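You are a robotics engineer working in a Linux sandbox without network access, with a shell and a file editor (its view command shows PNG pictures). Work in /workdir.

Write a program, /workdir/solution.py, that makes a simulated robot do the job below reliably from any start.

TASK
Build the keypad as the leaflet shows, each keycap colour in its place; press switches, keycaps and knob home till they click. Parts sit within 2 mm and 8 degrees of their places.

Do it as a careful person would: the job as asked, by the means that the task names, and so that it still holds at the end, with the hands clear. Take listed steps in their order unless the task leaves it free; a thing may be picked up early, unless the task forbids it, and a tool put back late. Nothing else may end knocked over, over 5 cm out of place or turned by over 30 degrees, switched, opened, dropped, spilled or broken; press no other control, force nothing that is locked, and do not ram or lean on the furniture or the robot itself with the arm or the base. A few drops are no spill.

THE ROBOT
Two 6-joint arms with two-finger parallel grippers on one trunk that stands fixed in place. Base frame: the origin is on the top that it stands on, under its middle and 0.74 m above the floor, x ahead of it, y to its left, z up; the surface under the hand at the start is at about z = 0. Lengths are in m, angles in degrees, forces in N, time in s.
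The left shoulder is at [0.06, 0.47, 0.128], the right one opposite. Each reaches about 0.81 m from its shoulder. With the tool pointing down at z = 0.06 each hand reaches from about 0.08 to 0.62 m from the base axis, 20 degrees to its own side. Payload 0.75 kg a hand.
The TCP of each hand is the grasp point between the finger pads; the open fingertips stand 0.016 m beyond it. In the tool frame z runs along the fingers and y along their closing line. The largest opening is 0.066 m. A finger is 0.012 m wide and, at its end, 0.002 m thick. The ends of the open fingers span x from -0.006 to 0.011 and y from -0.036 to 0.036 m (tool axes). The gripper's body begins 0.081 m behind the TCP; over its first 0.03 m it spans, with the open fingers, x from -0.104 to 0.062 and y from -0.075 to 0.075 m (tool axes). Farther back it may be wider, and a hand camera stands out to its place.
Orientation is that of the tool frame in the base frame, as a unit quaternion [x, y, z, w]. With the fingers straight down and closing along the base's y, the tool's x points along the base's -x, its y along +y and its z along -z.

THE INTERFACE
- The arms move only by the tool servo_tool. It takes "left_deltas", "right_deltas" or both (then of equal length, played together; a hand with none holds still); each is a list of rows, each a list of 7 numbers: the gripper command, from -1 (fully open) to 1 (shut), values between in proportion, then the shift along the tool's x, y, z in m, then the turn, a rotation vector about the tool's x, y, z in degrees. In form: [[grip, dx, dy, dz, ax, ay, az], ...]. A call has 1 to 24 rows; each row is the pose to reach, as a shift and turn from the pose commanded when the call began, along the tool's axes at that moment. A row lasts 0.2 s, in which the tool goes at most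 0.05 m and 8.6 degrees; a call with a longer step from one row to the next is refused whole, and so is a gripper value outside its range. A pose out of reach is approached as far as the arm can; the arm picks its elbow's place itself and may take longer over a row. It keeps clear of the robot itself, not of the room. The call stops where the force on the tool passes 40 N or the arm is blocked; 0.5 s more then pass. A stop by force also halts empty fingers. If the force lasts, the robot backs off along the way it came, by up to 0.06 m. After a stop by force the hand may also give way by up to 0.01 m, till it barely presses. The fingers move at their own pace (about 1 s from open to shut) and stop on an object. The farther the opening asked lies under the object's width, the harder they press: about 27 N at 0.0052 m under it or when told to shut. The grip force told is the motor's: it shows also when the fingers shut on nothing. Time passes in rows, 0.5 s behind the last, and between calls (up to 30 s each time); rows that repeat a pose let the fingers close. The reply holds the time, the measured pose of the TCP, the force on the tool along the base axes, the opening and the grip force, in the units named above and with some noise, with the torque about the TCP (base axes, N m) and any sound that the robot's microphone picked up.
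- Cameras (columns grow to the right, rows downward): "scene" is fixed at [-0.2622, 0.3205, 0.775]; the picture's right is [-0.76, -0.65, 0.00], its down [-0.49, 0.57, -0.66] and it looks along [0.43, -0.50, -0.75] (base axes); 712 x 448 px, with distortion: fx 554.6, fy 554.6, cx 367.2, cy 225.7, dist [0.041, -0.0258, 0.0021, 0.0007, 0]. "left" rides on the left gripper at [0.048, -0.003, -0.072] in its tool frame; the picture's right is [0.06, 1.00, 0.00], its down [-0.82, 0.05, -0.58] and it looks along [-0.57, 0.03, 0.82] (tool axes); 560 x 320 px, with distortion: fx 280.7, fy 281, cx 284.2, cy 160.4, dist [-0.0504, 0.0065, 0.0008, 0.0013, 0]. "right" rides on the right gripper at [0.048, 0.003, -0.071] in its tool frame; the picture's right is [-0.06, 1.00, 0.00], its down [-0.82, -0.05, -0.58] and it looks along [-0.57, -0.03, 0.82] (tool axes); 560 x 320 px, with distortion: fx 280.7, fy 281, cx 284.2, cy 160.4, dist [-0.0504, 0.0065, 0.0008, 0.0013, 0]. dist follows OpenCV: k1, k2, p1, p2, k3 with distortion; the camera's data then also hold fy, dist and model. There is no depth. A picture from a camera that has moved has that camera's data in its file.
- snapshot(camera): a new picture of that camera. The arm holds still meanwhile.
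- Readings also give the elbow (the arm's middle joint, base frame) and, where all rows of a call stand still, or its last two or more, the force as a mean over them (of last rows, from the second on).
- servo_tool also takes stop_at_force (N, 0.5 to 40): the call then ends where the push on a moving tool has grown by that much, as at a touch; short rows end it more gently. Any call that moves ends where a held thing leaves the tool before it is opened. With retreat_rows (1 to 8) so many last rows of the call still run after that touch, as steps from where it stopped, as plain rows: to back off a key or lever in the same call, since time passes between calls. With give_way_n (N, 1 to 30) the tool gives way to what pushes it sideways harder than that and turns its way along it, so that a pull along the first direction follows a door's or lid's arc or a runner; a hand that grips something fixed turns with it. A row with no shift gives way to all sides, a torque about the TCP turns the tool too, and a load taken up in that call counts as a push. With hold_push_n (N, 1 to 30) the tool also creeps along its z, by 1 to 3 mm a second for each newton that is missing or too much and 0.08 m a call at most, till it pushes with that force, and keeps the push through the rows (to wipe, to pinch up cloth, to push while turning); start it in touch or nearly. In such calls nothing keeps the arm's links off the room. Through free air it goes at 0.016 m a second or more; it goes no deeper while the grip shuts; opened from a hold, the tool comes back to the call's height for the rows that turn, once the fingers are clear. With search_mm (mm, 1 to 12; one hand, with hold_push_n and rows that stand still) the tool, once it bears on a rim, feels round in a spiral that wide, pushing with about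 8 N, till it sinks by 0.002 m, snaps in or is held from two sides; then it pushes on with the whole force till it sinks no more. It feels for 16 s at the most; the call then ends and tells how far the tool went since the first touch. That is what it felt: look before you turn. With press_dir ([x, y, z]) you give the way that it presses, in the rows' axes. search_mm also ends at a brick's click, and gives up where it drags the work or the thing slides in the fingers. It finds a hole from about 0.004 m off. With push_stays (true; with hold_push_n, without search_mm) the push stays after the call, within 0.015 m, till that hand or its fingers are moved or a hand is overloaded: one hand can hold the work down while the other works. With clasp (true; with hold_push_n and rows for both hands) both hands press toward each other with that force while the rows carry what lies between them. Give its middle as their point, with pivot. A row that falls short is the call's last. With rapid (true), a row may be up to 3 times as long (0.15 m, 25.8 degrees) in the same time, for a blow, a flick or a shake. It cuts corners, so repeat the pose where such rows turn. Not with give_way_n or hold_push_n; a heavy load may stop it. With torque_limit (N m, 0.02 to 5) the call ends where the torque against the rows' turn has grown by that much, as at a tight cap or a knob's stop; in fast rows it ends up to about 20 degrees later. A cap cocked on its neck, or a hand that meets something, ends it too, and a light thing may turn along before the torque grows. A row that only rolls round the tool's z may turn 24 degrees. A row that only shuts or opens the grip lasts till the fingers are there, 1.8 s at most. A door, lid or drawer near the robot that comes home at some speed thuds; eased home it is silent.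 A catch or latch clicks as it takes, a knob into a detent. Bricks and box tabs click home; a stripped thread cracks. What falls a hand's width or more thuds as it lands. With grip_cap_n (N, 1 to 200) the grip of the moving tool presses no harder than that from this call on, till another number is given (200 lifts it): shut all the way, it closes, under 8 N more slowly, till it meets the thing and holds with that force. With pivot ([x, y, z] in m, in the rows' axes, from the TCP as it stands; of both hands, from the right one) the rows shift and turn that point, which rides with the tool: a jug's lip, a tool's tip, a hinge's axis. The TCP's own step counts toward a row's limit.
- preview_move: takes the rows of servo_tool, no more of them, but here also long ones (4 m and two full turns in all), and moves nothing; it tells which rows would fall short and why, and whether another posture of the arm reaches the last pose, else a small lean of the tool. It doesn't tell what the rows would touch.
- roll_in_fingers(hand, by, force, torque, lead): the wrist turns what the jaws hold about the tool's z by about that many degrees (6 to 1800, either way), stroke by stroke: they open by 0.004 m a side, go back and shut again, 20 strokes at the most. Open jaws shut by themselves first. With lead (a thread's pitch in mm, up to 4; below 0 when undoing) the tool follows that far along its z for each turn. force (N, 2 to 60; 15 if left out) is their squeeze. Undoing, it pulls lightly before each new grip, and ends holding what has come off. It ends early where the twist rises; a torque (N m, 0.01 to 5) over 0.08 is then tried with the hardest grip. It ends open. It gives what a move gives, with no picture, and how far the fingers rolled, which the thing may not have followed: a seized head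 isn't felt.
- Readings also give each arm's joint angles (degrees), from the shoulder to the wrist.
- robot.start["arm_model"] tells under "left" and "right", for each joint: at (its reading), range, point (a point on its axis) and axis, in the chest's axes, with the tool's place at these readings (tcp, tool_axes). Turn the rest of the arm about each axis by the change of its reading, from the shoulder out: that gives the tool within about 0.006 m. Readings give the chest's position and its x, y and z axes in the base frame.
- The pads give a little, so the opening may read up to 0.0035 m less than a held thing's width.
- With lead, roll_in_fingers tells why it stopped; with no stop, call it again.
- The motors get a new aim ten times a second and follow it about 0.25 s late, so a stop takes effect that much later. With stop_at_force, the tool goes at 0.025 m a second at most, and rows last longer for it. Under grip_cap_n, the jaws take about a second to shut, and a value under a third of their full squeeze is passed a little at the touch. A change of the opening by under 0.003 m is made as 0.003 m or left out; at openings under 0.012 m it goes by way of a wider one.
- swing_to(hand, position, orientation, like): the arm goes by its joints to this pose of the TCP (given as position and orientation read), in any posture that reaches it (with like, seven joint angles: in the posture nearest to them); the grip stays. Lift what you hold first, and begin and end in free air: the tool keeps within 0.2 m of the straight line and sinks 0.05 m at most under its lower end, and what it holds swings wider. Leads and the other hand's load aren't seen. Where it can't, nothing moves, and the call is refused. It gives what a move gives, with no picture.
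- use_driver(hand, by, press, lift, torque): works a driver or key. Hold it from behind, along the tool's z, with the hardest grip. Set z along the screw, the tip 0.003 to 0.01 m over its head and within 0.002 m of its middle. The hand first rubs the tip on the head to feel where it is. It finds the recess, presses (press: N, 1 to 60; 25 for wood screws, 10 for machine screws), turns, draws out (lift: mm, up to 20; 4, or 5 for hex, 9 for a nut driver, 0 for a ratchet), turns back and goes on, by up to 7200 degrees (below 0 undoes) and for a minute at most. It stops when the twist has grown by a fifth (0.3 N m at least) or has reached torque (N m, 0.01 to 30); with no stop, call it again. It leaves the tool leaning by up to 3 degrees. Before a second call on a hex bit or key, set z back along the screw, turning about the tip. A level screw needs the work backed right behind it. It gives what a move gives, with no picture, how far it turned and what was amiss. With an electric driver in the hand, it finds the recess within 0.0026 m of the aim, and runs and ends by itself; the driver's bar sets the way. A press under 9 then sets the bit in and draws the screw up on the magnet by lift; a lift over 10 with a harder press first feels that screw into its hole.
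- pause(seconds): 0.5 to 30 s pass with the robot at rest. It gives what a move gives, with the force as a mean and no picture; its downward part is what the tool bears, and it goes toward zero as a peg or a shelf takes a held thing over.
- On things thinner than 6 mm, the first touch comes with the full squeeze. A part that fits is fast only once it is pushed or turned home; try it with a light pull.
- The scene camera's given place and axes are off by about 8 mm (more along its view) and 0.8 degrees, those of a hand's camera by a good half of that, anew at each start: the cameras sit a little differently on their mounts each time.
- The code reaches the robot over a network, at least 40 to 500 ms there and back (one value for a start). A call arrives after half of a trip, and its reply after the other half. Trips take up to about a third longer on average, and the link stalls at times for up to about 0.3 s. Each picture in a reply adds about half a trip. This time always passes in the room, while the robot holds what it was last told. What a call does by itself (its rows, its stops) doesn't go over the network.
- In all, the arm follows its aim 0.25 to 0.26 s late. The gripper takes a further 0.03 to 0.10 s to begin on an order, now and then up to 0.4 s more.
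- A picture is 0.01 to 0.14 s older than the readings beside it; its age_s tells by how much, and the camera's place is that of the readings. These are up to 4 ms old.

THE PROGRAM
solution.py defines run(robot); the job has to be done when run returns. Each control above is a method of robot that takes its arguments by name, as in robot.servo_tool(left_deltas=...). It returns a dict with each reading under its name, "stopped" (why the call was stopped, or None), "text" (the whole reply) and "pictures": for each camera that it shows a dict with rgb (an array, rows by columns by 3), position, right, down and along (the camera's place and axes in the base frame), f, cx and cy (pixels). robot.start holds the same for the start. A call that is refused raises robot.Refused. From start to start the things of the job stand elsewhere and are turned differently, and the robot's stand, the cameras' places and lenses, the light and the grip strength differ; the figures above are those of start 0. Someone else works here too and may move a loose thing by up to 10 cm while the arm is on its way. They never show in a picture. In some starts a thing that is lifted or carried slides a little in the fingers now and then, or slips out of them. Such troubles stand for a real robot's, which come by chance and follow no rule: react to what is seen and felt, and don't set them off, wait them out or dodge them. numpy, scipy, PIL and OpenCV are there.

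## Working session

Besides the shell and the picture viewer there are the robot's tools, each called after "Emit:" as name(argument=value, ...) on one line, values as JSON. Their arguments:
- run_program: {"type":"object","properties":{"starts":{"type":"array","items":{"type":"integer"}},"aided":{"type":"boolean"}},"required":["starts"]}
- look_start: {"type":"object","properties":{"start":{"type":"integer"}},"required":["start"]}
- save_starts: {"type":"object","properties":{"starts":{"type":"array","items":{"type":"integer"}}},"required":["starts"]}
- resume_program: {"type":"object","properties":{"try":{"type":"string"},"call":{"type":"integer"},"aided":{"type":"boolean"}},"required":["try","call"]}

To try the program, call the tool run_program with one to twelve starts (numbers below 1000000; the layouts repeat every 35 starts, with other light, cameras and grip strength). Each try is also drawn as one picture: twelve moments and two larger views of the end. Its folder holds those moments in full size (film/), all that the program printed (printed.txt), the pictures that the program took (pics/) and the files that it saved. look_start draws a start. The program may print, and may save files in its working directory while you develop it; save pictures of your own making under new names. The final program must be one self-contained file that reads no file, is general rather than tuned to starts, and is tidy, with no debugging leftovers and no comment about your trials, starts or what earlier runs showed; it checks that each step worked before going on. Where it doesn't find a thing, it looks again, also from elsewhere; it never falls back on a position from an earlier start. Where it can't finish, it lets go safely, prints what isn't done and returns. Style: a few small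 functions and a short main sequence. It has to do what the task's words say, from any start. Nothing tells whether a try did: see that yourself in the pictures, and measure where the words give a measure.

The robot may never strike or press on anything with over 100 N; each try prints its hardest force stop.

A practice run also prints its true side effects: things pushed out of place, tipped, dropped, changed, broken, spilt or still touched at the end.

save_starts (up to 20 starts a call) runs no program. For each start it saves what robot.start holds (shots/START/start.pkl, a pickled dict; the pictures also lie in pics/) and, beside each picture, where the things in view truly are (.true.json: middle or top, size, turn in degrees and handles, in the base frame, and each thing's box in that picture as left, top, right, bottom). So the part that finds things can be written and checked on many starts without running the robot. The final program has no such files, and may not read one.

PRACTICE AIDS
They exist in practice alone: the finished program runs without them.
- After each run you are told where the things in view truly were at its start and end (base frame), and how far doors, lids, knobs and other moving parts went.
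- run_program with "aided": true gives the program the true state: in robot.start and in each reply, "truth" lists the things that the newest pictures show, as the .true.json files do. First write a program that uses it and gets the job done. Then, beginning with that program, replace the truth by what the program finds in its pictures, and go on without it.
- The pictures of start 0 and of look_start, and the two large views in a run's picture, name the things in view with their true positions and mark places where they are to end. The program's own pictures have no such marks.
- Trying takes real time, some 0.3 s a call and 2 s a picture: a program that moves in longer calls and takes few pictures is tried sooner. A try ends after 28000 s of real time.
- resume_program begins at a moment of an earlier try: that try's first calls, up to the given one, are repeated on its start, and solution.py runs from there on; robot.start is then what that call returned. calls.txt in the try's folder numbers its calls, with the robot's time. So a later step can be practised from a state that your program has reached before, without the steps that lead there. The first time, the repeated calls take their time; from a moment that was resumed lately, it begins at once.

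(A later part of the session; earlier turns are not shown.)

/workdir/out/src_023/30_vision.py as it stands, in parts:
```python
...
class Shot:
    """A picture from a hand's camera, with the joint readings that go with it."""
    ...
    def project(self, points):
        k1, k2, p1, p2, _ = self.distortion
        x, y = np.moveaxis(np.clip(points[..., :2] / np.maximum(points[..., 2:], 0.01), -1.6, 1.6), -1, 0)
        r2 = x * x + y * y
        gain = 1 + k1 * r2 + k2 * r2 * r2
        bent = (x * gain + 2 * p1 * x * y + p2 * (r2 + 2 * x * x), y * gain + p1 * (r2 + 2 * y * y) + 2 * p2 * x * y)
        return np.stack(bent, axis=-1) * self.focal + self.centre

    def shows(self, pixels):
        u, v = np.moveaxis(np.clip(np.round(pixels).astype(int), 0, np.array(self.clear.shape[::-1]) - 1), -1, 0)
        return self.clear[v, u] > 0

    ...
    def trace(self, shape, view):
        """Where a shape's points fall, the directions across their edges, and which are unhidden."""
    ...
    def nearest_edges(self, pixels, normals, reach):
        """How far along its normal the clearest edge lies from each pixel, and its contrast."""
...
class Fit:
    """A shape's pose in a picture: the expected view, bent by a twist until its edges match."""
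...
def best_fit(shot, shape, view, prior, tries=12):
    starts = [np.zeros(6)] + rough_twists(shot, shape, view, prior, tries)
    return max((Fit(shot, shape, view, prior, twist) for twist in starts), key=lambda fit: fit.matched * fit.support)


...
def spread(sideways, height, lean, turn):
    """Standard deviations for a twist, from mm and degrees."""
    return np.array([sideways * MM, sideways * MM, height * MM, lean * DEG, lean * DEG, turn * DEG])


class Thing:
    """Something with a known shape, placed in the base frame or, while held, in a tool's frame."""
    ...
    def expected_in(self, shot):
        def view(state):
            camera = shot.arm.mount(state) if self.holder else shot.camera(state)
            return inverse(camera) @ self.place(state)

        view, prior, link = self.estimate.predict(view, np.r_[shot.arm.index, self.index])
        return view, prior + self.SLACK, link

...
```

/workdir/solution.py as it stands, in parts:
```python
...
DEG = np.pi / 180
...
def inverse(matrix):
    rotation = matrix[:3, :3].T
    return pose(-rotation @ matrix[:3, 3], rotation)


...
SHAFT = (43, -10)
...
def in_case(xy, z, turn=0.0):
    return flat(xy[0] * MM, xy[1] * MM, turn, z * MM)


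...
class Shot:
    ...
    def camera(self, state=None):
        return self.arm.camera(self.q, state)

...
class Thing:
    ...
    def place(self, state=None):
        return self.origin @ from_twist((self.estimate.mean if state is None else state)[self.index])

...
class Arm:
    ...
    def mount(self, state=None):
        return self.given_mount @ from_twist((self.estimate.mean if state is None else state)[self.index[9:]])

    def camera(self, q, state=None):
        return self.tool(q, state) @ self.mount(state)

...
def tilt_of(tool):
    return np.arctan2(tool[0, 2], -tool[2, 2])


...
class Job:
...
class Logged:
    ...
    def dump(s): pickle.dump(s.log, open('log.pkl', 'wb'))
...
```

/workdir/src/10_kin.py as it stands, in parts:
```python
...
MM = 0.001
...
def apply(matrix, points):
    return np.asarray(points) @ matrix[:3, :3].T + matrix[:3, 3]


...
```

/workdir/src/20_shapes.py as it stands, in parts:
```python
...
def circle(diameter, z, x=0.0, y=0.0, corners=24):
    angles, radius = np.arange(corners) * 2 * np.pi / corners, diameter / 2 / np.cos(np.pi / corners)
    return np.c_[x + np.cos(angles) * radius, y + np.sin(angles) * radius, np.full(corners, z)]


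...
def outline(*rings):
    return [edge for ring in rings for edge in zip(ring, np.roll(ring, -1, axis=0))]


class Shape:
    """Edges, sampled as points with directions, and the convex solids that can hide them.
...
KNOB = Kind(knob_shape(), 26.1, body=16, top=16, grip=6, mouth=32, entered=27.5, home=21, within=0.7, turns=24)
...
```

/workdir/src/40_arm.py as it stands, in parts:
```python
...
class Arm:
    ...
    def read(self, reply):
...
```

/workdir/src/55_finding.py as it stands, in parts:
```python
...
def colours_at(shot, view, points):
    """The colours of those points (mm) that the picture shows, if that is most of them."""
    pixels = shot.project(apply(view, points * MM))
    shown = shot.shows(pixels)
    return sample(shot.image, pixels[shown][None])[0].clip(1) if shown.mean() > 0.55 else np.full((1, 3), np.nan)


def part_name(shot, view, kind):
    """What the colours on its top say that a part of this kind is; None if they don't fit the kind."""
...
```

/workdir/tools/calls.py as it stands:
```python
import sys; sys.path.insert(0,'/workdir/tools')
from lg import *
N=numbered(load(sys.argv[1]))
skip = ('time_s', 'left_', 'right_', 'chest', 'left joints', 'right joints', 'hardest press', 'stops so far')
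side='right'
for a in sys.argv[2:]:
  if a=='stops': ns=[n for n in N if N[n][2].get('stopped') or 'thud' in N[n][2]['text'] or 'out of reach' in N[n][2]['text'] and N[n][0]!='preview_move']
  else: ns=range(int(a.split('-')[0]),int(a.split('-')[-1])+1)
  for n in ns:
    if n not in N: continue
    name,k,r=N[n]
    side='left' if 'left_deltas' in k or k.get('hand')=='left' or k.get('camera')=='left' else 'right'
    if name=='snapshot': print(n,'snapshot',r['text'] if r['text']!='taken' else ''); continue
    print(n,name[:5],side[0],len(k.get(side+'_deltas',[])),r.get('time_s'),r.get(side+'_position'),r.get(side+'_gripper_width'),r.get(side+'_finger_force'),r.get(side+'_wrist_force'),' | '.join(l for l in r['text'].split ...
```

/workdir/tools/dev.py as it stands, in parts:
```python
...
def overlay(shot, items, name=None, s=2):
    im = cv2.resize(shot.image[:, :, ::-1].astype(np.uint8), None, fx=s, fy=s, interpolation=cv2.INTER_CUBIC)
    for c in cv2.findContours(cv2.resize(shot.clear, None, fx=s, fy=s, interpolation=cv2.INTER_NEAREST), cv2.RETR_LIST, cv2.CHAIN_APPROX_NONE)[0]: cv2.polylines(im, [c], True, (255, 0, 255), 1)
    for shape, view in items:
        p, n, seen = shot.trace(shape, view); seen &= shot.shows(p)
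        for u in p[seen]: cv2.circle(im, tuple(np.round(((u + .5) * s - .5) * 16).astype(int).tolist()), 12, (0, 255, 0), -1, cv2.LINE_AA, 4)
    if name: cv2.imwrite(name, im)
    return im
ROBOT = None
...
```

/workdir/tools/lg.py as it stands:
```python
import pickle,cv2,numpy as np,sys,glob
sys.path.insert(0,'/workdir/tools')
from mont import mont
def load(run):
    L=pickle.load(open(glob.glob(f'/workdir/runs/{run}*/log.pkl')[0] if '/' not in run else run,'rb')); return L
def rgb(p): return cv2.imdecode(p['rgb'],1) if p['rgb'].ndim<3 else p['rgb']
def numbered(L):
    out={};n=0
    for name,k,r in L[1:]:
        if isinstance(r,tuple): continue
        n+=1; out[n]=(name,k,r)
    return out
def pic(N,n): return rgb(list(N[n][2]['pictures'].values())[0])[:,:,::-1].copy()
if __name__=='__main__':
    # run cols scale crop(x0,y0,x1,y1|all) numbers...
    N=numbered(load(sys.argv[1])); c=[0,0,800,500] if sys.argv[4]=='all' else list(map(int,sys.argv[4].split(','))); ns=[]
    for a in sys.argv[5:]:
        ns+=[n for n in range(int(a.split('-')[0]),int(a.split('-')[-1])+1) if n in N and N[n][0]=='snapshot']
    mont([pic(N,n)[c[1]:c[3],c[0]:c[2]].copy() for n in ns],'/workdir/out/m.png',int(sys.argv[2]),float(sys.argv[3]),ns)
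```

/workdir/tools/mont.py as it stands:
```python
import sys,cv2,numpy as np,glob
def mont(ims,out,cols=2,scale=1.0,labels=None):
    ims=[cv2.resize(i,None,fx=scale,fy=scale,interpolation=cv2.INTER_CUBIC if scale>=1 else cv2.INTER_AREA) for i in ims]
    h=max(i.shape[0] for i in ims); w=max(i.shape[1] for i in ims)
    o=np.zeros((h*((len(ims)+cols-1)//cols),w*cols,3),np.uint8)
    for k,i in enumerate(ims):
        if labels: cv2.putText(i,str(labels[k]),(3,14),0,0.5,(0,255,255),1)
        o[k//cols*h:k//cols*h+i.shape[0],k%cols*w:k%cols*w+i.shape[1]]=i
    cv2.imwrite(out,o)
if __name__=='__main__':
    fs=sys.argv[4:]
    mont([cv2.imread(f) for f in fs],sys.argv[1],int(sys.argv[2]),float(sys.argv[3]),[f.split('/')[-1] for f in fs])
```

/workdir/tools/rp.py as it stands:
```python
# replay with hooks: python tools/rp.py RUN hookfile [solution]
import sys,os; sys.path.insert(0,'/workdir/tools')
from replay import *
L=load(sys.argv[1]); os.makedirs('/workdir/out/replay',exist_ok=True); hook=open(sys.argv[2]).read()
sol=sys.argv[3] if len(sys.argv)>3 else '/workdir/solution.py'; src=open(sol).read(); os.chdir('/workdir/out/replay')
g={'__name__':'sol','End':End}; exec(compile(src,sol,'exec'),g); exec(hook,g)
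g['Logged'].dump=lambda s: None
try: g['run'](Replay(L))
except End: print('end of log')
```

```bash
cd /workdir && sed -n '/  96 /,/ 262 /p' runs/030_start23/printed.txt | cut -c1-150 | grep -v -E ' line | case | push '; python tools/calls.py 030_start23 stops | cut -c1-250
```

```text
  96  156.7 SEATED switch 1
  96  156.7 PLAN switch right 0.00 0.43 None 0.00
  99  160.8 confirm 0.83 [ 0.81 -0.72  1.49] switch
 101  163.0 confirm 0.87 [-0.06 -0.18 -0.03] switch
 105  171.2 grasp [ 0.25 -0.55 -2.08] rpy [ 0.27  0.08 -0.  ] 13.90
 107  172.8 hold 0.88 [0.22 0.06 0.61] rpy [ 0.02 -0.39 -0.35] 13.90
 109  176.9 SLIPPED switch [ 184.67 -117.21   75.14] rpy [-179.59   -0.18  -89.55]
 109  176.9 PLAN switch right -8.00 0.74 None 0.00
 115  184.7 confirm 0.86 [-0.77  0.27 -0.87] switch
 117  186.9 confirm 0.87 [ 0.14  0.15 -0.36] switch
 123  198.0 grasp [-0.1  -0.33 -1.02] rpy [ 0.15 -0.04 -0.13] 14.20
 125  199.7 hold 0.91 [-0.77  0.03 -0.16] rpy [ 0.02  0.73 -0.35] 14.20
 127  204.9 SLIPPED switch [ 140.7  -223.39   69.48] rpy [ 179.93   -7.85 -108.14]
 127  204.9 PLAN switch right 8.00 1.03 None 0.00
 133  213.6 confirm 0.93 [0.87 0.85 0.8 ] switch
 135  215.7 confirm 0.94 [-0.06  0.24  0.05] switch
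 139  223.0 grasp [ 0.49  0.03 -0.95] rpy [ 0.    0.02 -0.05] 14.20
 141  224.6 hold 0.92 [-0.05  0.07 -1.11] rpy [ 0.07 -0.   -0.52] 14.20
 144  229.7 hold 0.88 [-0.34  0.06 -0.69] rpy [ 0.06 -0.13 -0.61] 14.20
 146  232.4 hold 0.92 [-0.43  0.06 -0.48] rpy [ 0.05 -0.31 -0.51] 13.30
 150  239.2 hold 0.84 [-0.65  0.06 -0.32] rpy [ 0.06 -0.09 -0.45] 13.30
 150  239.2 down [ 0.38  0.21 16.64] [-0.6 -3.3 10.8] 0 True
 155  246.1 hold 0.89 [-0.6   0.06 -0.35] rpy [ 0.06 -0.03 -0.36] 13.30
 155  246.1 pressed 1 [ 0.08  0.04 12.98] True
 158  251.1 SEATED switch 1
 158  251.1 PLAN switch right 0.00 0.93 None 0.00
 161  253.8 confirm 0.81 [ 0.1  -1.3   0.31] switch
 163  256.0 confirm 0.84 [ 0.23 -0.36  0.22] switch
 167  263.8 grasp [ 0.39 -0.09 -0.52] rpy [-0.02  0.27  0.23] 13.90
 169  265.4 hold 0.86 [ 0.77 -0.02 -2.  ] rpy [ 0.02  0.15 -0.42] 13.90
 172  270.2 hold 0.89 [ 0.77 -0.01 -2.35] rpy [ 0.03  0.62 -0.55] 13.90
 174  272.9 hold 0.90 [ 0.72  0.   -2.4 ] rpy [ 0.02  0.95 -0.63] 13.30
 178  279.7 hold 0.67 [ 0.86  0.01 -2.5 ] rpy [ 0.03  1.1  -0.74] 13.30
 178  279.7 down [-0.22 -0.18 15.91] [ 0.9 -1.8 12.8] 0 True
 185  288.8 SLID 0.60 [2.15 0.04 1.3 ] rpy [  0.   -15.74   0.13]
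 185  288.8 hold 0.60 [2.15 0.04 1.3 ] rpy [  0.   -15.74   0.13] 13.30
 185  288.8 pressed 0 [ 3.45 -0.04 15.71] False
 188  292.6 hold 0.71 [2.29 0.02 0.7 ] rpy [ -0.   -16.42   0.13] 13.30
 198  310.9 hold 0.66 [2.32 0.   0.6 ] rpy [ -0.   -16.71   0.12] 13.30
 198  310.9 down [-0.14 -0.18 13.18] [0.3 1.8 2.5] 0 True
 203  317.9 hold 0.81 [ 2.33 -0.01  0.56] rpy [  0.01 -16.83   0.05] 13.30
 203  317.9 pressed 0 [ 0.63  0.04 12.94] True
 215  336.7 tapped 0 [ 0.69  0.29 -3.18] rpy [ 0.25 -1.42 -2.55]
 224  352.1 pulled 15.40 15.40 False
 224  352.1 PLAN switch right -13.80 2.02 [ 310. -100.    0.] rpy [0. 0. 0.] None
 227  357.6 hold 0.72 [ 0.75 -0.06 -0.13] rpy [ 0.   -0.39 -0.29] 15.40
 229  362.8 rest [ 311.17 -100.23   -1.64] rpy [-0.22 -0.09 90.03] [-1.   0.   5.5]
 232  367.5 PLAN switch right -8.00 1.07 None 0.00
 235  369.7 confirm 0.87 [-3.09  0.14  0.58] switch
 237  371.8 confirm 0.84 [ 0.02  0.38 -0.12] switch
 241  380.0 grasp [ 0.02 -0.14 -0.7 ] rpy [-0.06  0.18 -0.11] 13.90
 243  381.6 hold 0.92 [-0.32  0.04  0.47] rpy [-0.04  0.63  0.4 ] 13.90
 246  386.1 hold 0.88 [-0.37  0.04  0.56] rpy [0.   0.78 0.38] 13.90
 248  388.8 hold 0.78 [-0.37  0.04  0.34] rpy [0.01 0.96 0.37] 13.30
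 252  395.7 hold 0.90 [-0.41  0.05  0.37] rpy [0.01 1.15 0.38] 13.30
 252  395.7 down [-0.06 -0.31 14.34] [-2.   1.   2.2] 0 True
 256  400.6 hold 0.85 [-0.34  0.05  0.35] rpy [0.05 1.24 0.32] 13.30
 256  400.6 pressed 1 [ 0.1  -0.18 12.59] True
 259  406.0 SEATED switch 1
 259  406.0 PLAN switch right -22.00 1.69 None 0.00
 263  413.8 confirm 0.86 [-1.38  1.36 -0.41] switch
 265  416.0 confirm 0.79 [ 0.    0.09 -0.08] switch
 269  424.2 grasp [-0.64 -0.13 -0.13] rpy [ 0.05 -0.14  0.06] 15.10
 271  425.9 hold 0.98 [-0.22  0.17  0.2 ] rpy [-0.01  0.26 -0.85] 15.10
 281  439.2 hold 0.92 [-0.03  0.17  0.24] rpy [-0.02  0.05 -0.91] 15.10
 283  441.8 hold 0.97 [0.03 0.16 0.21] rpy [-0.02 -0.12 -0.98] 14.50
 287  448.9 hold 0.94 [0.08 0.14 0.23] rpy [-0.03 -0.   -0.98] 14.50
 287  448.9 down [-0.24  0.02 17.13] [ 1.5 -5.6 16.1] 0 True
 292  455.5 SLID 0.96 [-4.52  0.01  0.84] rpy [-0.06  9.51 -0.06]
 292  455.5 hold 0.96 [-4.52  0.01  0.84] rpy [-0.06  9.51 -0.06] 13.60
 292  455.5 pressed 1 [-1.08 -0.38 14.04] False
 295  461.1 SEATED switch 1
 434  655.0 STUCK the switch was not found
 574  848.9 STUCK the switch was not found
 575  853.2 PLAN red keycap right -8.00 0.66 None 0.00
 579  860.3 confirm 0.91 [1.85 0.14 0.73] red keycap
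 581  862.6 confirm 0.94 [-0.23 -0.19 -0.24] red keycap
 585  871.6 BLOCKED
 585  871.6 PLAN red keycap right -8.00 0.66 None 0.00
 591  878.4 confirm 0.93 [-0.12 -0.16  0.23] red keycap
 593  880.3 confirm 0.92 [-0.07 -0.06 -0.27] red keycap
 595  884.8 BLOCKED
 595  884.8 PLAN red keycap right -8.00 0.66 None 0.00
 601  891.7 confirm 0.94 [ 0.04 -0.78  0.18] red keycap
 603  893.7 confirm 0.93 [ 0.16 -0.1   0.03] red keycap
 605  898.2 BLOCKED
 605  898.2 PLAN red keycap right -8.00 0.66 None 0.00
 611  904.9 confirm 0.94 [ 0.07 -1.37 -0.02] red keycap
 613  907.0 confirm 0.94 [-0.06 -0.01 -0.33] red keycap
 617  916.1 BLOCKED
 617  916.1 PLAN red keycap right -8.00 0.66 None 0.00
 623  923.0 confirm 0.92 [ 0.19 -0.62  0.3 ] red keycap
 625  925.2 confirm 0.90 [-0.08  0.02 -0.08] red keycap
 629  934.3 BLOCKED
 629  934.3 PLAN red keycap right -8.00 0.66 None 0.00
 635  941.2 confirm 0.85 [ 0.01 -0.64 -0.02] red keycap
 637  943.0 confirm 0.90 [0.   0.07 0.24] red keycap
 639  947.5 BLOCKED
 639  947.5 PLAN red keycap right -8.00 0.66 None 0.00
 645  954.3 confirm 0.89 [-0.11  0.09  0.06] red keycap
 647  956.2 confirm 0.89 [ 0.   -0.2   0.08] red keycap
 653  966.4 grasp [-0.2  -0.4  -0.52] rpy [ 0.04  0.1  -0.02] 16.50
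 655  968.0 hold 0.88 [-0.38 -0.09 -0.67] rpy [ 0.08  0.28 -1.18] 16.50
 658  972.9 hold 0.99 [-0.47 -0.11 -0.68] rpy [ 0.06  0.41 -1.09] 16.50
 660  975.0 hold 0.96 [-0.48 -0.09 -0.65] rpy [-0.01  0.35 -0.89] 15.70
 664  981.8 hold 0.90 [-0.52 -0.08 -0.53] rpy [-0.04  0.54 -0.83] 15.70
 664  981.8 down [-0.13 -0.16 25.18] [ 2.6 -2.4 17.4] 1 True
 667  986.5 SEATED red keycap 1
 667  986.5 PLAN yellow keycap right 0.00 0.40 None 0.00
 670  990.9 confirm 0.89 [ 2.99 -0.69  0.14] yellow keycap
 672  993.0 confirm 0.98 [ 0.01  0.15 -0.23] yellow keycap
 676 1000.6 grasp [-0.39 -0.21 -0.13] rpy [ 0.06 -0.34  0.26] 16.20
 678 1002.2 hold 0.93 [ 1.05  0.01 -1.03] rpy [-0.06  0.39  0.41] 16.20
 681 1007.3 hold 0.93 [ 0.91  0.02 -0.89] rpy [-0.12  0.56  0.37] 16.20
 683 1009.5 hold 0.93 [ 0.95  0.   -0.9 ] rpy [-0.17  0.64  0.38] 15.70
 691 1023.8 hold 0.97 [ 0.96 -0.03 -0.9 ] rpy [-0.24  0.82  0.52] 15.70
 691 1023.8 down [ 0.09  0.11 25.47] [1.1 2.  9.8] 0 True
 694 1027.2 hold 0.91 [ 0.96 -0.07 -0.91] rpy [-0.32  0.94  0.51] 15.70
 694 1027.2 pressed 1 [ 0.21 -0.06 24.5 ] True
 697 1032.9 SEATED yellow keycap 1
 697 1032.9 PLAN green keycap right -15.00 1.23 None 0.00
 700 1037.3 confirm 0.96 [ 0.16  0.59 -0.54] green keycap
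 702 1039.7 confirm 0.98 [-0.06 -0.15 -0.54] green keycap
 706 1047.5 grasp [-0.17 -0.95 -0.38] rpy [ 0.2   0.26 -0.1 ] 16.80
 708 1049.2 hold 0.98 [-0.22  0.01  0.28] rpy [-0.    0.36  0.1 ] 16.80
 711 1054.3 hold 0.83 [-0.32 -0.01  0.38] rpy [ 0.09  0.5  -0.26] 16.80
 713 1056.6 hold 0.92 [-0.4  -0.05  0.41] rpy [ 0.18  0.58 -0.55] 16.20
 719 1067.0 hold 0.93 [-0.41 -0.07  0.44] rpy [ 0.26  0.56 -0.67] 16.20
 719 1067.0 down [-0.26  0.1  27.79] [ 0.6 -6.  20.1] 0 True
 722 1070.3 hold 0.91 [-0.46 -0.06  0.44] rpy [ 0.31  0.77 -0.83] 16.20
 722 1070.3 pressed 1 [ 0.11 -0.34 26.03] True
 725 1074.9 SEATED green keycap 1
 734 1074.9 PLAN blue keycap right -22.00 2.23 None 0.00
 737 1082.9 confirm 0.86 [2.27 1.66 0.34] blue keycap
 739 1085.2 confirm 0.86 [-0.72 -0.24  0.37] blue keycap
 743 1093.0 grasp [ 0.45 -0.69 -0.42] rpy [0.01 0.17 0.06] 16.80
 745 1094.6 hold 0.88 [-0.41 -0.04  0.26] rpy [-0.07  0.24  0.87] 16.80
 748 1100.4 hold 0.99 [-0.36 -0.03  0.13] rpy [-0.03  0.47  1.01] 16.80
 750 1102.6 hold 0.98 [-0.35 -0.02  0.15] rpy [-0.01  0.56  1.05] 16.20
 754 1109.7 hold 0.98 [-0.36 -0.01  0.17] rpy [0.01 0.62 1.07] 16.20
 754 1109.7 down [-0.28  0.1  26.56] [ 2.4 -2.1 11.7] 0 True
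 757 1113.5 hold 0.98 [-0.29 -0.01  0.29] rpy [0.03 0.93 1.05] 16.20
 757 1113.5 pressed 1 [ 0.15 -0.18 25.38] True
 760 1118.1 SEATED blue keycap 1
 760 1118.1 PLAN knob right 0.00 0.43 None 0.00
 763 1124.0 confirm 0.84 [1.39 1.99 0.18] knob
 765 1126.3 confirm 0.86 [-0.39 -0.07 -0.35] knob
 769 1134.4 grasp [0.74 0.54 0.24] rpy [-0.2   0.05 -0.  ] 25.50
 771 1136.0 hold 0.87 [-0.3   0.06 -0.69] rpy [0.06 0.06 0.  ] 25.50
 774 1140.5 hold 0.86 [-0.34  0.08 -1.29] rpy [ 0.04 -0.08 -0.  ] 25.50
 776 1142.6 hold 0.92 [-0.31  0.08 -1.68] rpy [-0.01 -0.03 -0.  ] 24.90
 780 1149.8 hold 0.75 [-0.65  0.08 -1.72] rpy [-0.02  0.12 -0.  ] 24.90
 780 1149.8 down [ 0.19  0.83 26.68] [ 0.2 -0.1  6.8] 0 True
 786 1157.7 hold 0.90 [-0.34  0.09 -1.64] rpy [ 0.01  0.25 -0.01] 24.90
 786 1157.7 pressed 1 [-0.65  0.75 20.97] True
 789 1163.5 SEATED knob 1
......................................................................................................................................................
109 servo r 24 176.9 [0.1843, -0.1209, 0.076] 0.0 0.1 [0.2, -1.6, 0.1] stopped in row 10 (right hand): the held thing left the tool; the commanded pose is now the measured one
127 servo r 17 204.9 [0.1393, -0.2268, 0.0699] 0.0 4.8 [-1.6, -3.2, -0.3] stopped in row 17 (right hand): the held thing left the tool; the commanded pose is now the measured one
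585 servo r 12 871.6 [0.2583, -0.1274, 0.0314] 0.0273 0.6 [-1.6, -2.5, 3.8] stopped in row 6 (right hand): the force on the tool passed its limit at 42 N (the readings are from after the stop); the commanded pose is now the measured one
595 servo r 10 884.8 [0.2558, -0.1285, 0.0311] 0.0296 0.9 [-1.5, -2.4, 4.7] stopped in row 9 (right hand): the force on the tool passed its limit at 40 N (the readings are from after the stop); the commanded pose is now the measured one
605 servo r 11 898.2 [0.2584, -0.1279, 0.0317] 0.0296 0.4 [-1.8, -3.1, 4.0] stopped in row 8 (right hand): the force on the tool passed its limit at 45 N (the readings are from after the stop); the commanded pose is now the measured one
617 servo r 13 916.1 [0.2628, -0.1277, 0.0323] 0.0296 0.3 [-1.7, -3.2, 4.4] stopped in row 8 (right hand): the force on the tool passed its limit at 41 N (the readings are from after the stop); the commanded pose is now the measured one
629 servo r 13 934.3 [0.2658, -0.1302, 0.0318] 0.0293 0.0 [-0.7, -3.7, 3.6] stopped in row 6 (right hand): the force on the tool passed its limit at 41 N (the readings are from after the stop); the commanded pose is now the measured one
639 servo r 8 947.5 [0.2652, -0.1318, 0.028] 0.0296 0.1 [-0.8, -2.1, 3.9] stopped in row 6 (right hand): the force on the tool passed its limit at 43 N (the readings are from after the stop); the commanded pose is now the measured one
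```

```bash
cd /workdir && python tools/lg.py 030_start23 3 1 all 107 115 125 144 172 579 581 748 774; python tools/calls.py 030_start23 105-112 | cut -c1-260;  python tools/calls.py 030_start23 125-130 | cut -c1-260
```

```text
105 servo r 1 171.2 [0.2207, -0.0513, 0.0268] 0.0139 8.4 [0.4, -0.9, -0.4] 
106 servo r 4 172.8 [0.2207, -0.0515, 0.0456] 0.0139 8.4 [0.0, 0.2, -8.5] 
107 snapshot 
108 previ r 12 None None None None None every row is in reach
109 servo r 24 176.9 [0.1843, -0.1209, 0.076] 0.0 0.1 [0.2, -1.6, 0.1] stopped in row 10 (right hand): the held thing left the tool; the commanded pose is now the measured one
110 servo r 3 178.5 [0.184, -0.1202, 0.076] 0.0351 0.1 [2.2, 6.4, -3.5] 
111 servo r 4 180.2 [0.1781, -0.1366, 0.0823] 0.0351 0.1 [4.2, 13.6, -0.5] 
112 swing r 0 181.3 [0.1775, -0.1379, 0.0805] 0.0351 0.0 [3.3, 9.6, 0.4] 
125 snapshot 
126 previ r 17 None None None None None every row is in reach
127 servo r 17 204.9 [0.1393, -0.2268, 0.0699] 0.0 4.8 [-1.6, -3.2, -0.3] stopped in row 17 (right hand): the held thing left the tool; the commanded pose is now the measured one
128 servo r 3 206.4 [0.1398, -0.2267, 0.0701] 0.0351 0.1 [0.8, 0.9, -6.2] 
129 servo r 4 208.0 [0.1466, -0.2063, 0.0778] 0.0351 0.0 [-3.7, -10.6, -1.4] 
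130 swing r 0 209.1 [0.1465, -0.2073, 0.0743] 0.0351 0.2 [-2.2, -6.4, 0.1] 
```

View /workdir/out/m.png

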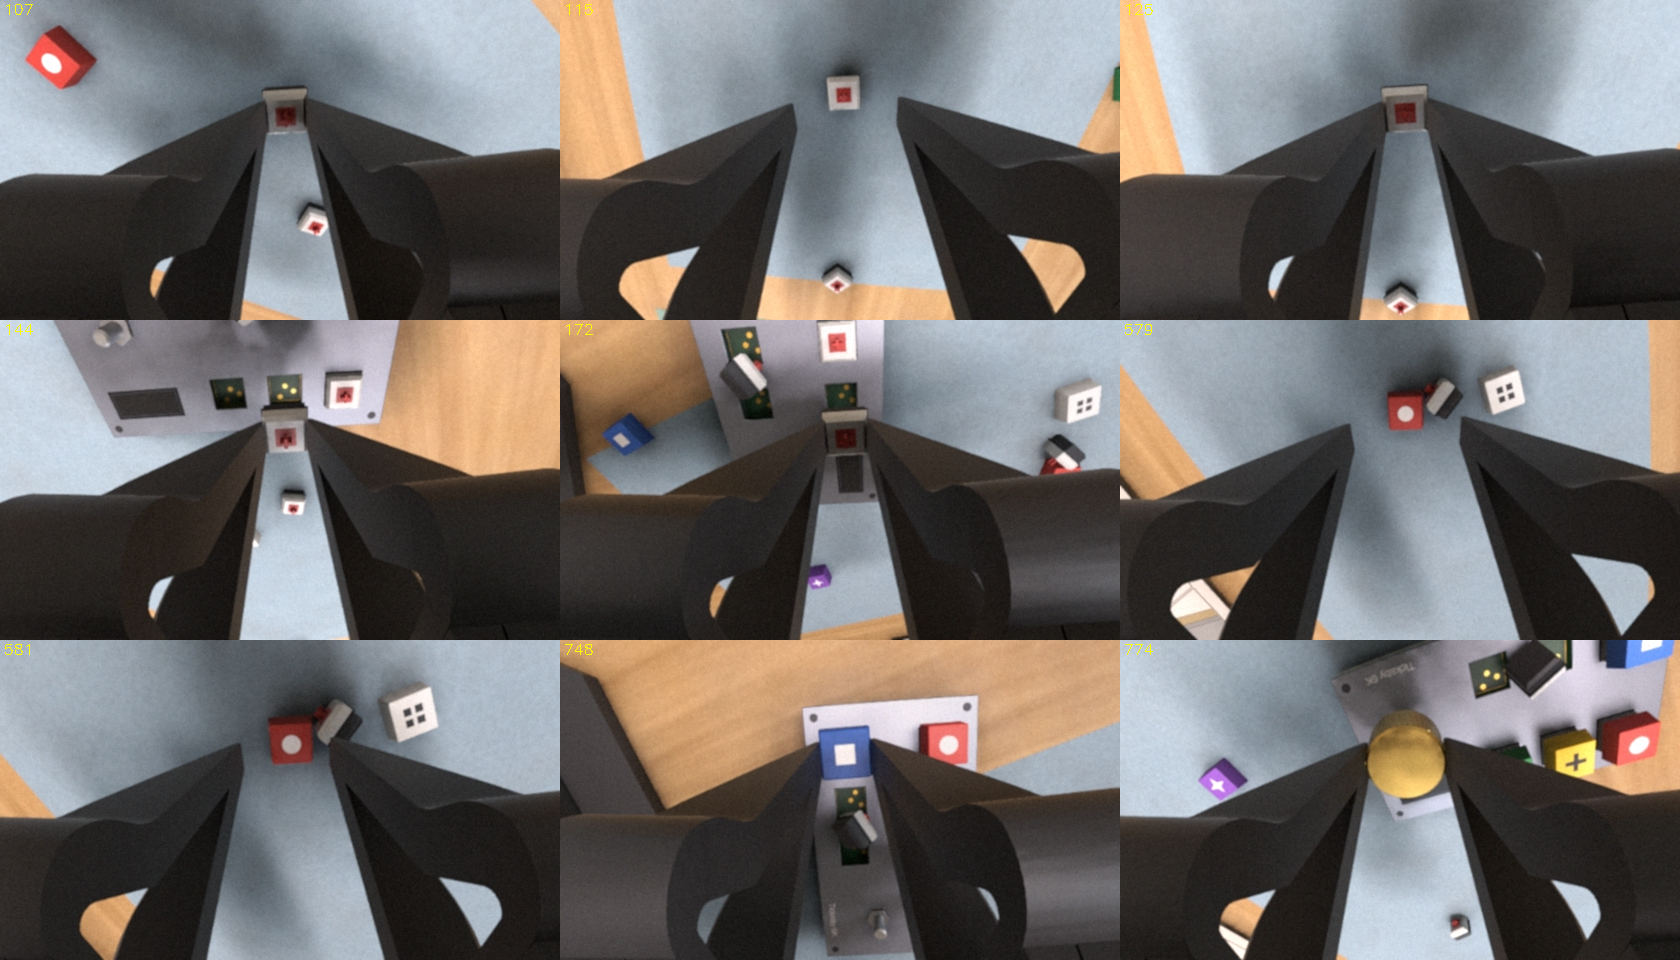

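```bash
cd /workdir && cat > /tmp/h2.py <<'EOF'
import sys
_obs=Thing.observe
ims=[]
def obs(s,shot,support=.6,tries=12,**k):
    if getattr(s,'name','')=='knob' and not s.holder:
        view,prior,link=s.expected_in(shot); fit=best_fit(shot,s.shape,view,prior,tries)
        rim = np.median(colours_at(shot, fit.view, circle(18, 16)), axis=0); middle = np.mean(colours_at(shot, fit.view, np.vstack([circle(size, 16) for size in (2, 4, 6)])), axis=0)
        pixels, normals, seen = shot.trace(s.shape, fit.view); seen&=shot.shows(pixels); off,con=shot.nearest_edges(pixels[seen],normals[seen],1.5)
        print('   KNOB %d'%ROBOT.n,'%.2f'%fit.support,fit.matched,'mah %.1f'%(fit.twist@np.linalg.solve(prior,fit.twist)),fit.twist[:3]/MM,rim,middle,cv2.cvtColor(np.float32([[rim / 255]]), cv2.COLOR_RGB2HSV)[0, 0],part_name(shot,fit.view,KNOB),np.percentile(con,[10,30,50,70]),file=sys.stderr)
        c=shot.project(apply(fit.view,(0,0,.01)))*4; im=overlay(shot,[(s.shape,fit.view)],s=4); c=c.astype(int).clip(200); ims.append(im[c[1]-200:c[1]+200,c[0]-200:c[0]+200]); cv2.imwrite('/workdir/out/k.png',np.hstack(ims[:4]))
    return _obs(s,shot,support,tries,**k)
Thing.observe=obs
EOF
time python tools/rp.py 030_start19 /tmp/h2.py 2>&1 >/dev/null | head -8 | cut -c1-220
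```

```text
   KNOB 465 0.51 35 mah 2.1 [-1.17  1.21  0.98] [118.32  86.43  39.83] [96.53 71.58 30.41] [35.62  0.66  0.46] None [ 0.   12.7  25.98 32.33]
   KNOB 468 0.48 37 mah 2.6 [-0.79  1.57  1.18] [150.59 115.11  53.9 ] [148.06 112.54  52.51] [37.98  0.64  0.59] knob [ 3.81 36.56 42.33 47.87]
   KNOB 475 0.52 36 mah 3.2 [ 0.64 -0.01  2.03] [123.86  92.8   41.86] [110.62  82.71  36.61] [37.28  0.66  0.49] None [ 0.   16.25 27.82 34.23]
   KNOB 478 0.57 40 mah 4.7 [ 0.29 -0.07  2.49] [153.84 116.94  54.51] [154.73 117.98  54.89] [37.71  0.65  0.6 ] knob [ 0.   21.69 42.74 49.99]
   KNOB 485 0.54 39 mah 4.1 [-0.25 -0.11  2.8 ] [117.96  88.86  39.24] [105.04  78.26  33.87] [37.82  0.67  0.46] None [ 6.01 17.56 23.52 33.24]
   KNOB 488 0.57 40 mah 2.3 [0.35 0.01 2.16] [139.69 106.07  48.21] [141.74 107.37  49.41] [37.95  0.65  0.55] knob [ 0.   18.79 38.58 43.67]
   KNOB 495 0.61 39 mah 1.9 [-0.15 -0.05  2.18] [131.71  98.62  45.26] [114.88  86.2   38.01] [37.04  0.66  0.52] None [ 7.66 20.3  30.42 35.5 ]
   KNOB 498 0.54 37 mah 2.3 [0.32 0.2  0.43] [154.19 118.28  55.6 ] [156.91 119.77  56.31] [38.14  0.64  0.6 ] knob [ 6.27 36.43 41.73 46.6 ]
real	0m47.484s
user	0m46.796s
sys	0m1.091s
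```

View /workdir/out/k.png

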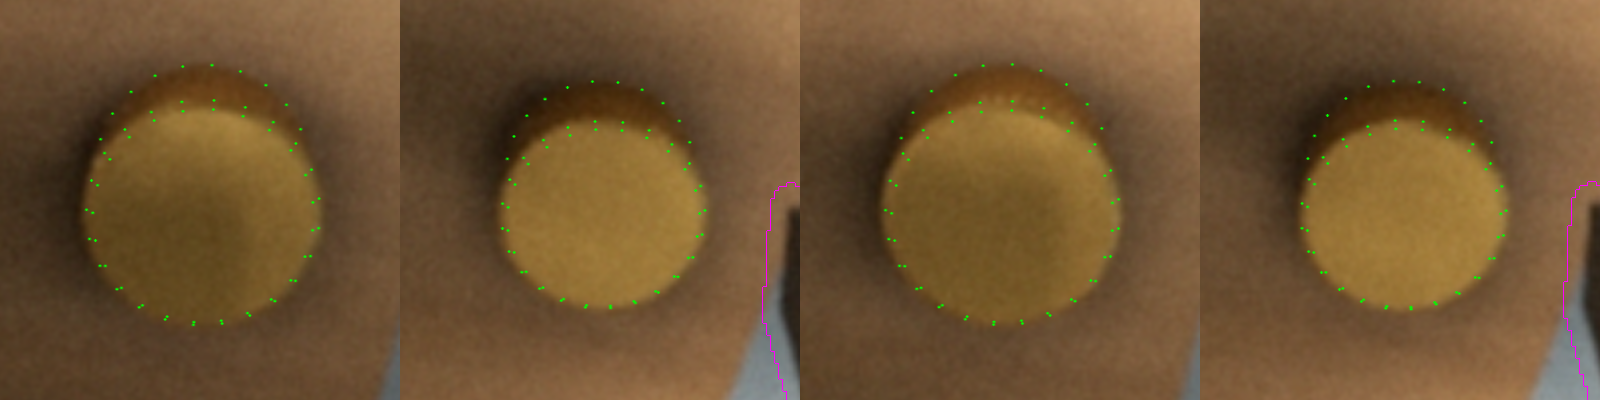

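```bash
cd /workdir && cat > /tmp/h3.py <<'EOF'
import sys,pickle
_obs=Thing.observe; REC=[]; JOB=[None,0]
def obs(s,shot,support=.6,tries=12,**k):
    if getattr(s,'name','')=='knob':
        view,prior,link=s.expected_in(shot)
        REC.append(dict(kind='obs',n=ROBOT.n,held=bool(s.holder),view=view,prior=prior,image=shot.image.astype(np.uint8),clear=shot.clear.copy(),focal=shot.focal,centre=shot.centre,dist=shot.distortion,mount=shot.arm.mount()))
    return _obs(s,shot,support,tries,**k)
Thing.observe=obs
_seat=Job.seat
def seat(s,part,xy,turn): JOB[:]=[s,turn,part]; return _seat(s,part,xy,turn)
Job.seat=seat
_note=note
def note(*a):
    if a[0] in('pressed','down') and JOB[2].name=='knob':
        j=JOB[0]; arm=JOB[2].holder
        REC.append(dict(kind=a[0],n=ROBOT.n,args=a,turn=JOB[1],shaft=inverse(arm.camera(arm.q))@j.case.place()@in_case(SHAFT,0,JOB[1])))
        print(sys.argv[1],a,'turn',JOB[1]/DEG,file=sys.stderr)
import atexit; atexit.register(lambda: pickle.dump(REC,open('/workdir/out/knob_%s.pkl'%sys.argv[1],'wb')))
EOF
(for r in 027_start6 027_start13 027_start17 027_start26 030_start15 030_start16 030_start18 030_start19 030_start8 030_start23; do echo $r; done) | xargs -P2 -I{} sh -c 'OMP_NUM_THREADS=1 python tools/rp.py {} /tmp/h3.py /workdir/runs/{}/solution.py 2>&1 >/dev/null' | cut -c1-200
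```

```text
027_start6 ('down', array([-2.04,  0.11, 29.91]), array([ -3.9, -10.5,   4.7]), 0, np.True_) turn 45.0
027_start13 ('down', array([-0.26,  0.64, 29.13]), array([ 0.6,  1.7, 10.2]), 0, np.False_) turn 105.0
027_start6 ('down', array([-1.84,  0.4 , 25.64]), array([2.3, 2. , 2.1]), 0, np.True_) turn 45.0
027_start6 ('pressed', 1, array([-0.7 ,  0.32, 20.82]), np.True_) turn 45.0
027_start13 ('down', array([ 0.04,  0.73, 25.85]), array([ 0.8,  3.3, -0.9]), 0, np.True_) turn 105.0
027_start13 ('pressed', 0, array([-0.11,  0.86, 22.34]), np.True_) turn 105.0
027_start17 ('down', array([ 0.36, -0.63, 26.51]), array([1. , 0.9, 4.4]), 0, np.True_) turn 315.0
027_start17 ('pressed', 1, array([-0.53, -0.63, 20.94]), np.True_) turn 315.0
027_start26 ('down', array([ 0.05,  0.65, 24.55]), array([-4.1, -1.9,  0. ]), 0, np.True_) turn 135.0
027_start26 ('pressed', 1, array([ 0.32,  0.73, 21.38]), np.True_) turn 135.0
030_start15 ('down', array([-0.63, -0.68, 23.15]), array([-5.4, -6.4, -0.4]), 0, np.True_) turn 315.0
030_start15 ('pressed', 1, array([-0.64, -0.73, 21.09]), np.True_) turn 315.0
030_start16 ('down', array([-0.09, -0.61, 24.68]), array([ 0.6, -0.3,  0. ]), 0, np.True_) turn 270.0
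030_start16 ('pressed', 0, array([-0.6 , -0.58, 22.64]), np.True_) turn 270.0
030_start18 ('down', array([ 0.25, -0.42, 27.61]), array([-0.7, -3. ,  6. ]), 0, np.True_) turn 315.0
030_start18 ('pressed', 1, array([-0.8 , -0.48, 20.48]), np.True_) turn 315.0
030_start8 ('down', array([-1.19,  0.44, 28.48]), array([ 0.3, -0.3,  6.8]), 0, np.False_) turn 45.0
030_start8 ('down', array([-0.69,  0.5 , 29.84]), array([-0.5, -1. ,  3.8]), 0, np.False_) turn 45.0
030_start8 ('down', array([ 0.36, -0.02, 30.69]), array([-3.6, -3.7,  9.2]), 0, np.False_) turn 45.0
030_start8 ('down', array([-0.83,  0.54, 26.17]), array([-2.2, -2.4,  1.5]), 0, np.True_) turn 45.0
030_start8 ('pressed', 1, array([-0.92,  0.52, 20.87]), np.True_) turn 45.0
030_start23 ('down', array([ 0.19,  0.83, 26.68]), array([ 0.2, -0.1,  6.8]), 0, np.True_) turn 75.0
030_start23 ('pressed', 1, array([-0.65,  0.75, 20.97]), np.True_) turn 75.0
```

```bash
cd /workdir && cat > /tmp/h4.py <<'EOF'
import sys
JOB=[None,0]
_seat=Job.seat
def seat(s,part,xy,turn): JOB[:]=[s,turn,part,xy]; return _seat(s,part,xy,turn)
Job.seat=seat
def note(*a):
    if a[0]=='pressed' and a[1] and a[3] or a[0]=='down' and a[3] and a[4]:
        m=a[2] if a[0]=='pressed' else a[1]; p=JOB[2]
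        print(sys.argv[1],p.name.split()[-1],*JOB[3],round(JOB[1]/DEG),round(tilt_of(inverse(p.place()))/DEG),*m.round(2),file=sys.stderr)
EOF
(for r in 027_start6 027_start13 027_start17 027_start26 030_start15 030_start16 030_start18 030_start19 030_start8 030_start23; do echo $r; done) | xargs -P2 -I{} sh -c 'OMP_NUM_THREADS=1 python tools/rp.py {} /tmp/h4.py /workdir/runs/{}/solution.py 2>&1 >/dev/null' > out/misses.txt; python - <<'EOF'
import numpy as np
np.set_printoptions(precision=2,suppress=True)
R=[l.split() for l in open('/workdir/out/misses.txt') if l.startswith('0')]
keys=sorted({(int(r[2]),int(r[3])) for r in R}); kinds=['switch','keycap','knob']
A=[];b=[];w=[]
for r in R:
    t=np.radians(float(r[4])); i=keys.index((int(r[2]),int(r[3]))); k=kinds.index(r[1]); c,s=np.cos(t),np.sin(t)
    for ax,(u,v) in enumerate(((c,s),(-s,c))):
        row=np.zeros(2*len(keys)+6); row[2*i:2*i+2]=u,v; row[2*len(keys)+2*k+ax]=1; A.append(row); b.append(float(r[6+ax])); w.append([.5,1][ax])
A=np.array(A);b=np.array(b);w=np.array(w); x=np.linalg.lstsq(A*w[:,None],b*w,rcond=None)[0]
for i,k in enumerate(keys): print(k,x[2*i:2*i+2])
print(x[-6:].reshape(3,2)); res=(b-A@x).reshape(-1,2)
for k in kinds:
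    m=np.array([r[1]==k for r in R]); z=np.array([float(r[8]) for r in R])[m]; tl=np.array([float(r[5]) for r in R])[m]; print(k,m.sum(),res[m].std(0),'z',z.mean().round(2),z.std().round(2),'x~tilt',np.polyfit(tl,res[m][:,0],1))
EOF
```

```text
(-46, -20) [-0.14 -0.02]
(-46, 20) [-0.12  0.06]
(-21, -20) [ 0.1  -0.11]
(-21, 20) [-0.02  0.08]
(4, -20) [ 0.16 -0.08]
(4, 20) [0.07 0.05]
(43, -10) [-0.76 -0.18]
[[ 0.15 -0.03]
 [-0.03  0.01]
 [-0.2   0.04]]
switch 54 [0.34 0.1 ] z 13.28 0.81 x~tilt [-0.01 -0.04]
keycap 58 [0.38 0.17] z 25.06 0.54 x~tilt [-0.03 -0.12]
knob 7 [0.11 0.09] z 20.94 0.25 x~tilt [-0.01 -0.05]
```

```bash
cd /workdir && cat > /tmp/k.py <<'EOF'
import glob,pickle,sys
exec(''.join(open(f).read() for f in sorted(glob.glob('/workdir/src/*.py'))))
np.set_printoptions(precision=2,suppress=True,linewidth=200)
def mk(r):
    s=Shot.__new__(Shot); s.image=r['image'].astype(np.float32); s.clear=r['clear']; s.focal=r['focal']; s.centre=r['centre']; s.distortion=r['dist']; s._maps=None; return s
def model(d,z,two=False,df=26.1):
    foot, shoulder, top = circle(df, 0), circle(26, 15.2), circle(24.5, 16); ring=circle(d,z)
    return Shape(outline(foot), [np.r_[foot, ring]], outline(ring))
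M={'cur':KNOB.shape,'a':model(24.5,16),'b':model(25.2,15.7),'c':model(25.6,15.5),'d':model(26,15.2)}
out={k:[] for k in M}; meta=[]
for f in sorted(glob.glob('/workdir/out/knob_*.pkl')):
    for r in pickle.load(open(f,'rb')):
        if r['kind']!='obs': continue
        s=mk(r); ref=best_fit(s,KNOB.shape,r['view'],r['prior'],12)
        if ref.support<.4: continue
        meta.append(r['held'])
        for k,m in M.items():
            fit=Fit(s,m,ref.view,np.diag(spread(2,2,.3,.3)**2),np.zeros(6)); d=(r['mount']@fit.view)[:3,3]-(r['mount']@ref.view)[:3,3]
            out[k].append([fit.support,fit.matched,*(d/MM)])
meta=np.array(meta)
for held in (False,True):
    for k in M:
        a=np.array(out[k])[meta==held]; print(held,k,len(a),np.percentile(a[:,0],[0,10,50]),a[:,1].mean().round(),a[:,2:].mean(0),a[:,2:].std(0))
EOF
python /tmp/k.py
```

```text
False cur 34 [0.51 0.55 0.67] 39.0 [ 0.05  0.01 -0.16] [0.18 0.04 0.47]
False a 34 [0.54 0.57 0.72] 24.0 [ 0.09  0.08 -0.49] [0.27 0.16 0.73]
False b 34 [0.56 0.7  0.84] 25.0 [ 0.23  0.02 -0.23] [1.08 0.13 2.02]
False c 34 [0.58 0.62 0.79] 24.0 [ 0.07 -0.02  0.25] [0.75 0.12 1.43]
False d 34 [0.53 0.61 0.81] 25.0 [-0.17 -0.01  0.83] [0.33 0.1  0.91]
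True cur 63 [0.44 0.69 0.88] 32.0 [ 0.06  0.01 -0.11] [0.22 0.05 0.42]
True a 63 [0.51 0.78 0.89] 22.0 [ 0.08  0.01 -0.24] [0.26 0.09 0.55]
True b 63 [0.51 0.57 0.66] 17.0 [-0.08 -0.03  0.13] [0.51 0.17 0.76]
True c 63 [0.57 0.66 0.8 ] 19.0 [ 0.32  0.05 -0.36] [0.34 0.14 0.68]
True d 63 [0.52 0.72 0.9 ] 21.0 [ 0.05  0.03 -0.02] [0.27 0.1  0.63]
```

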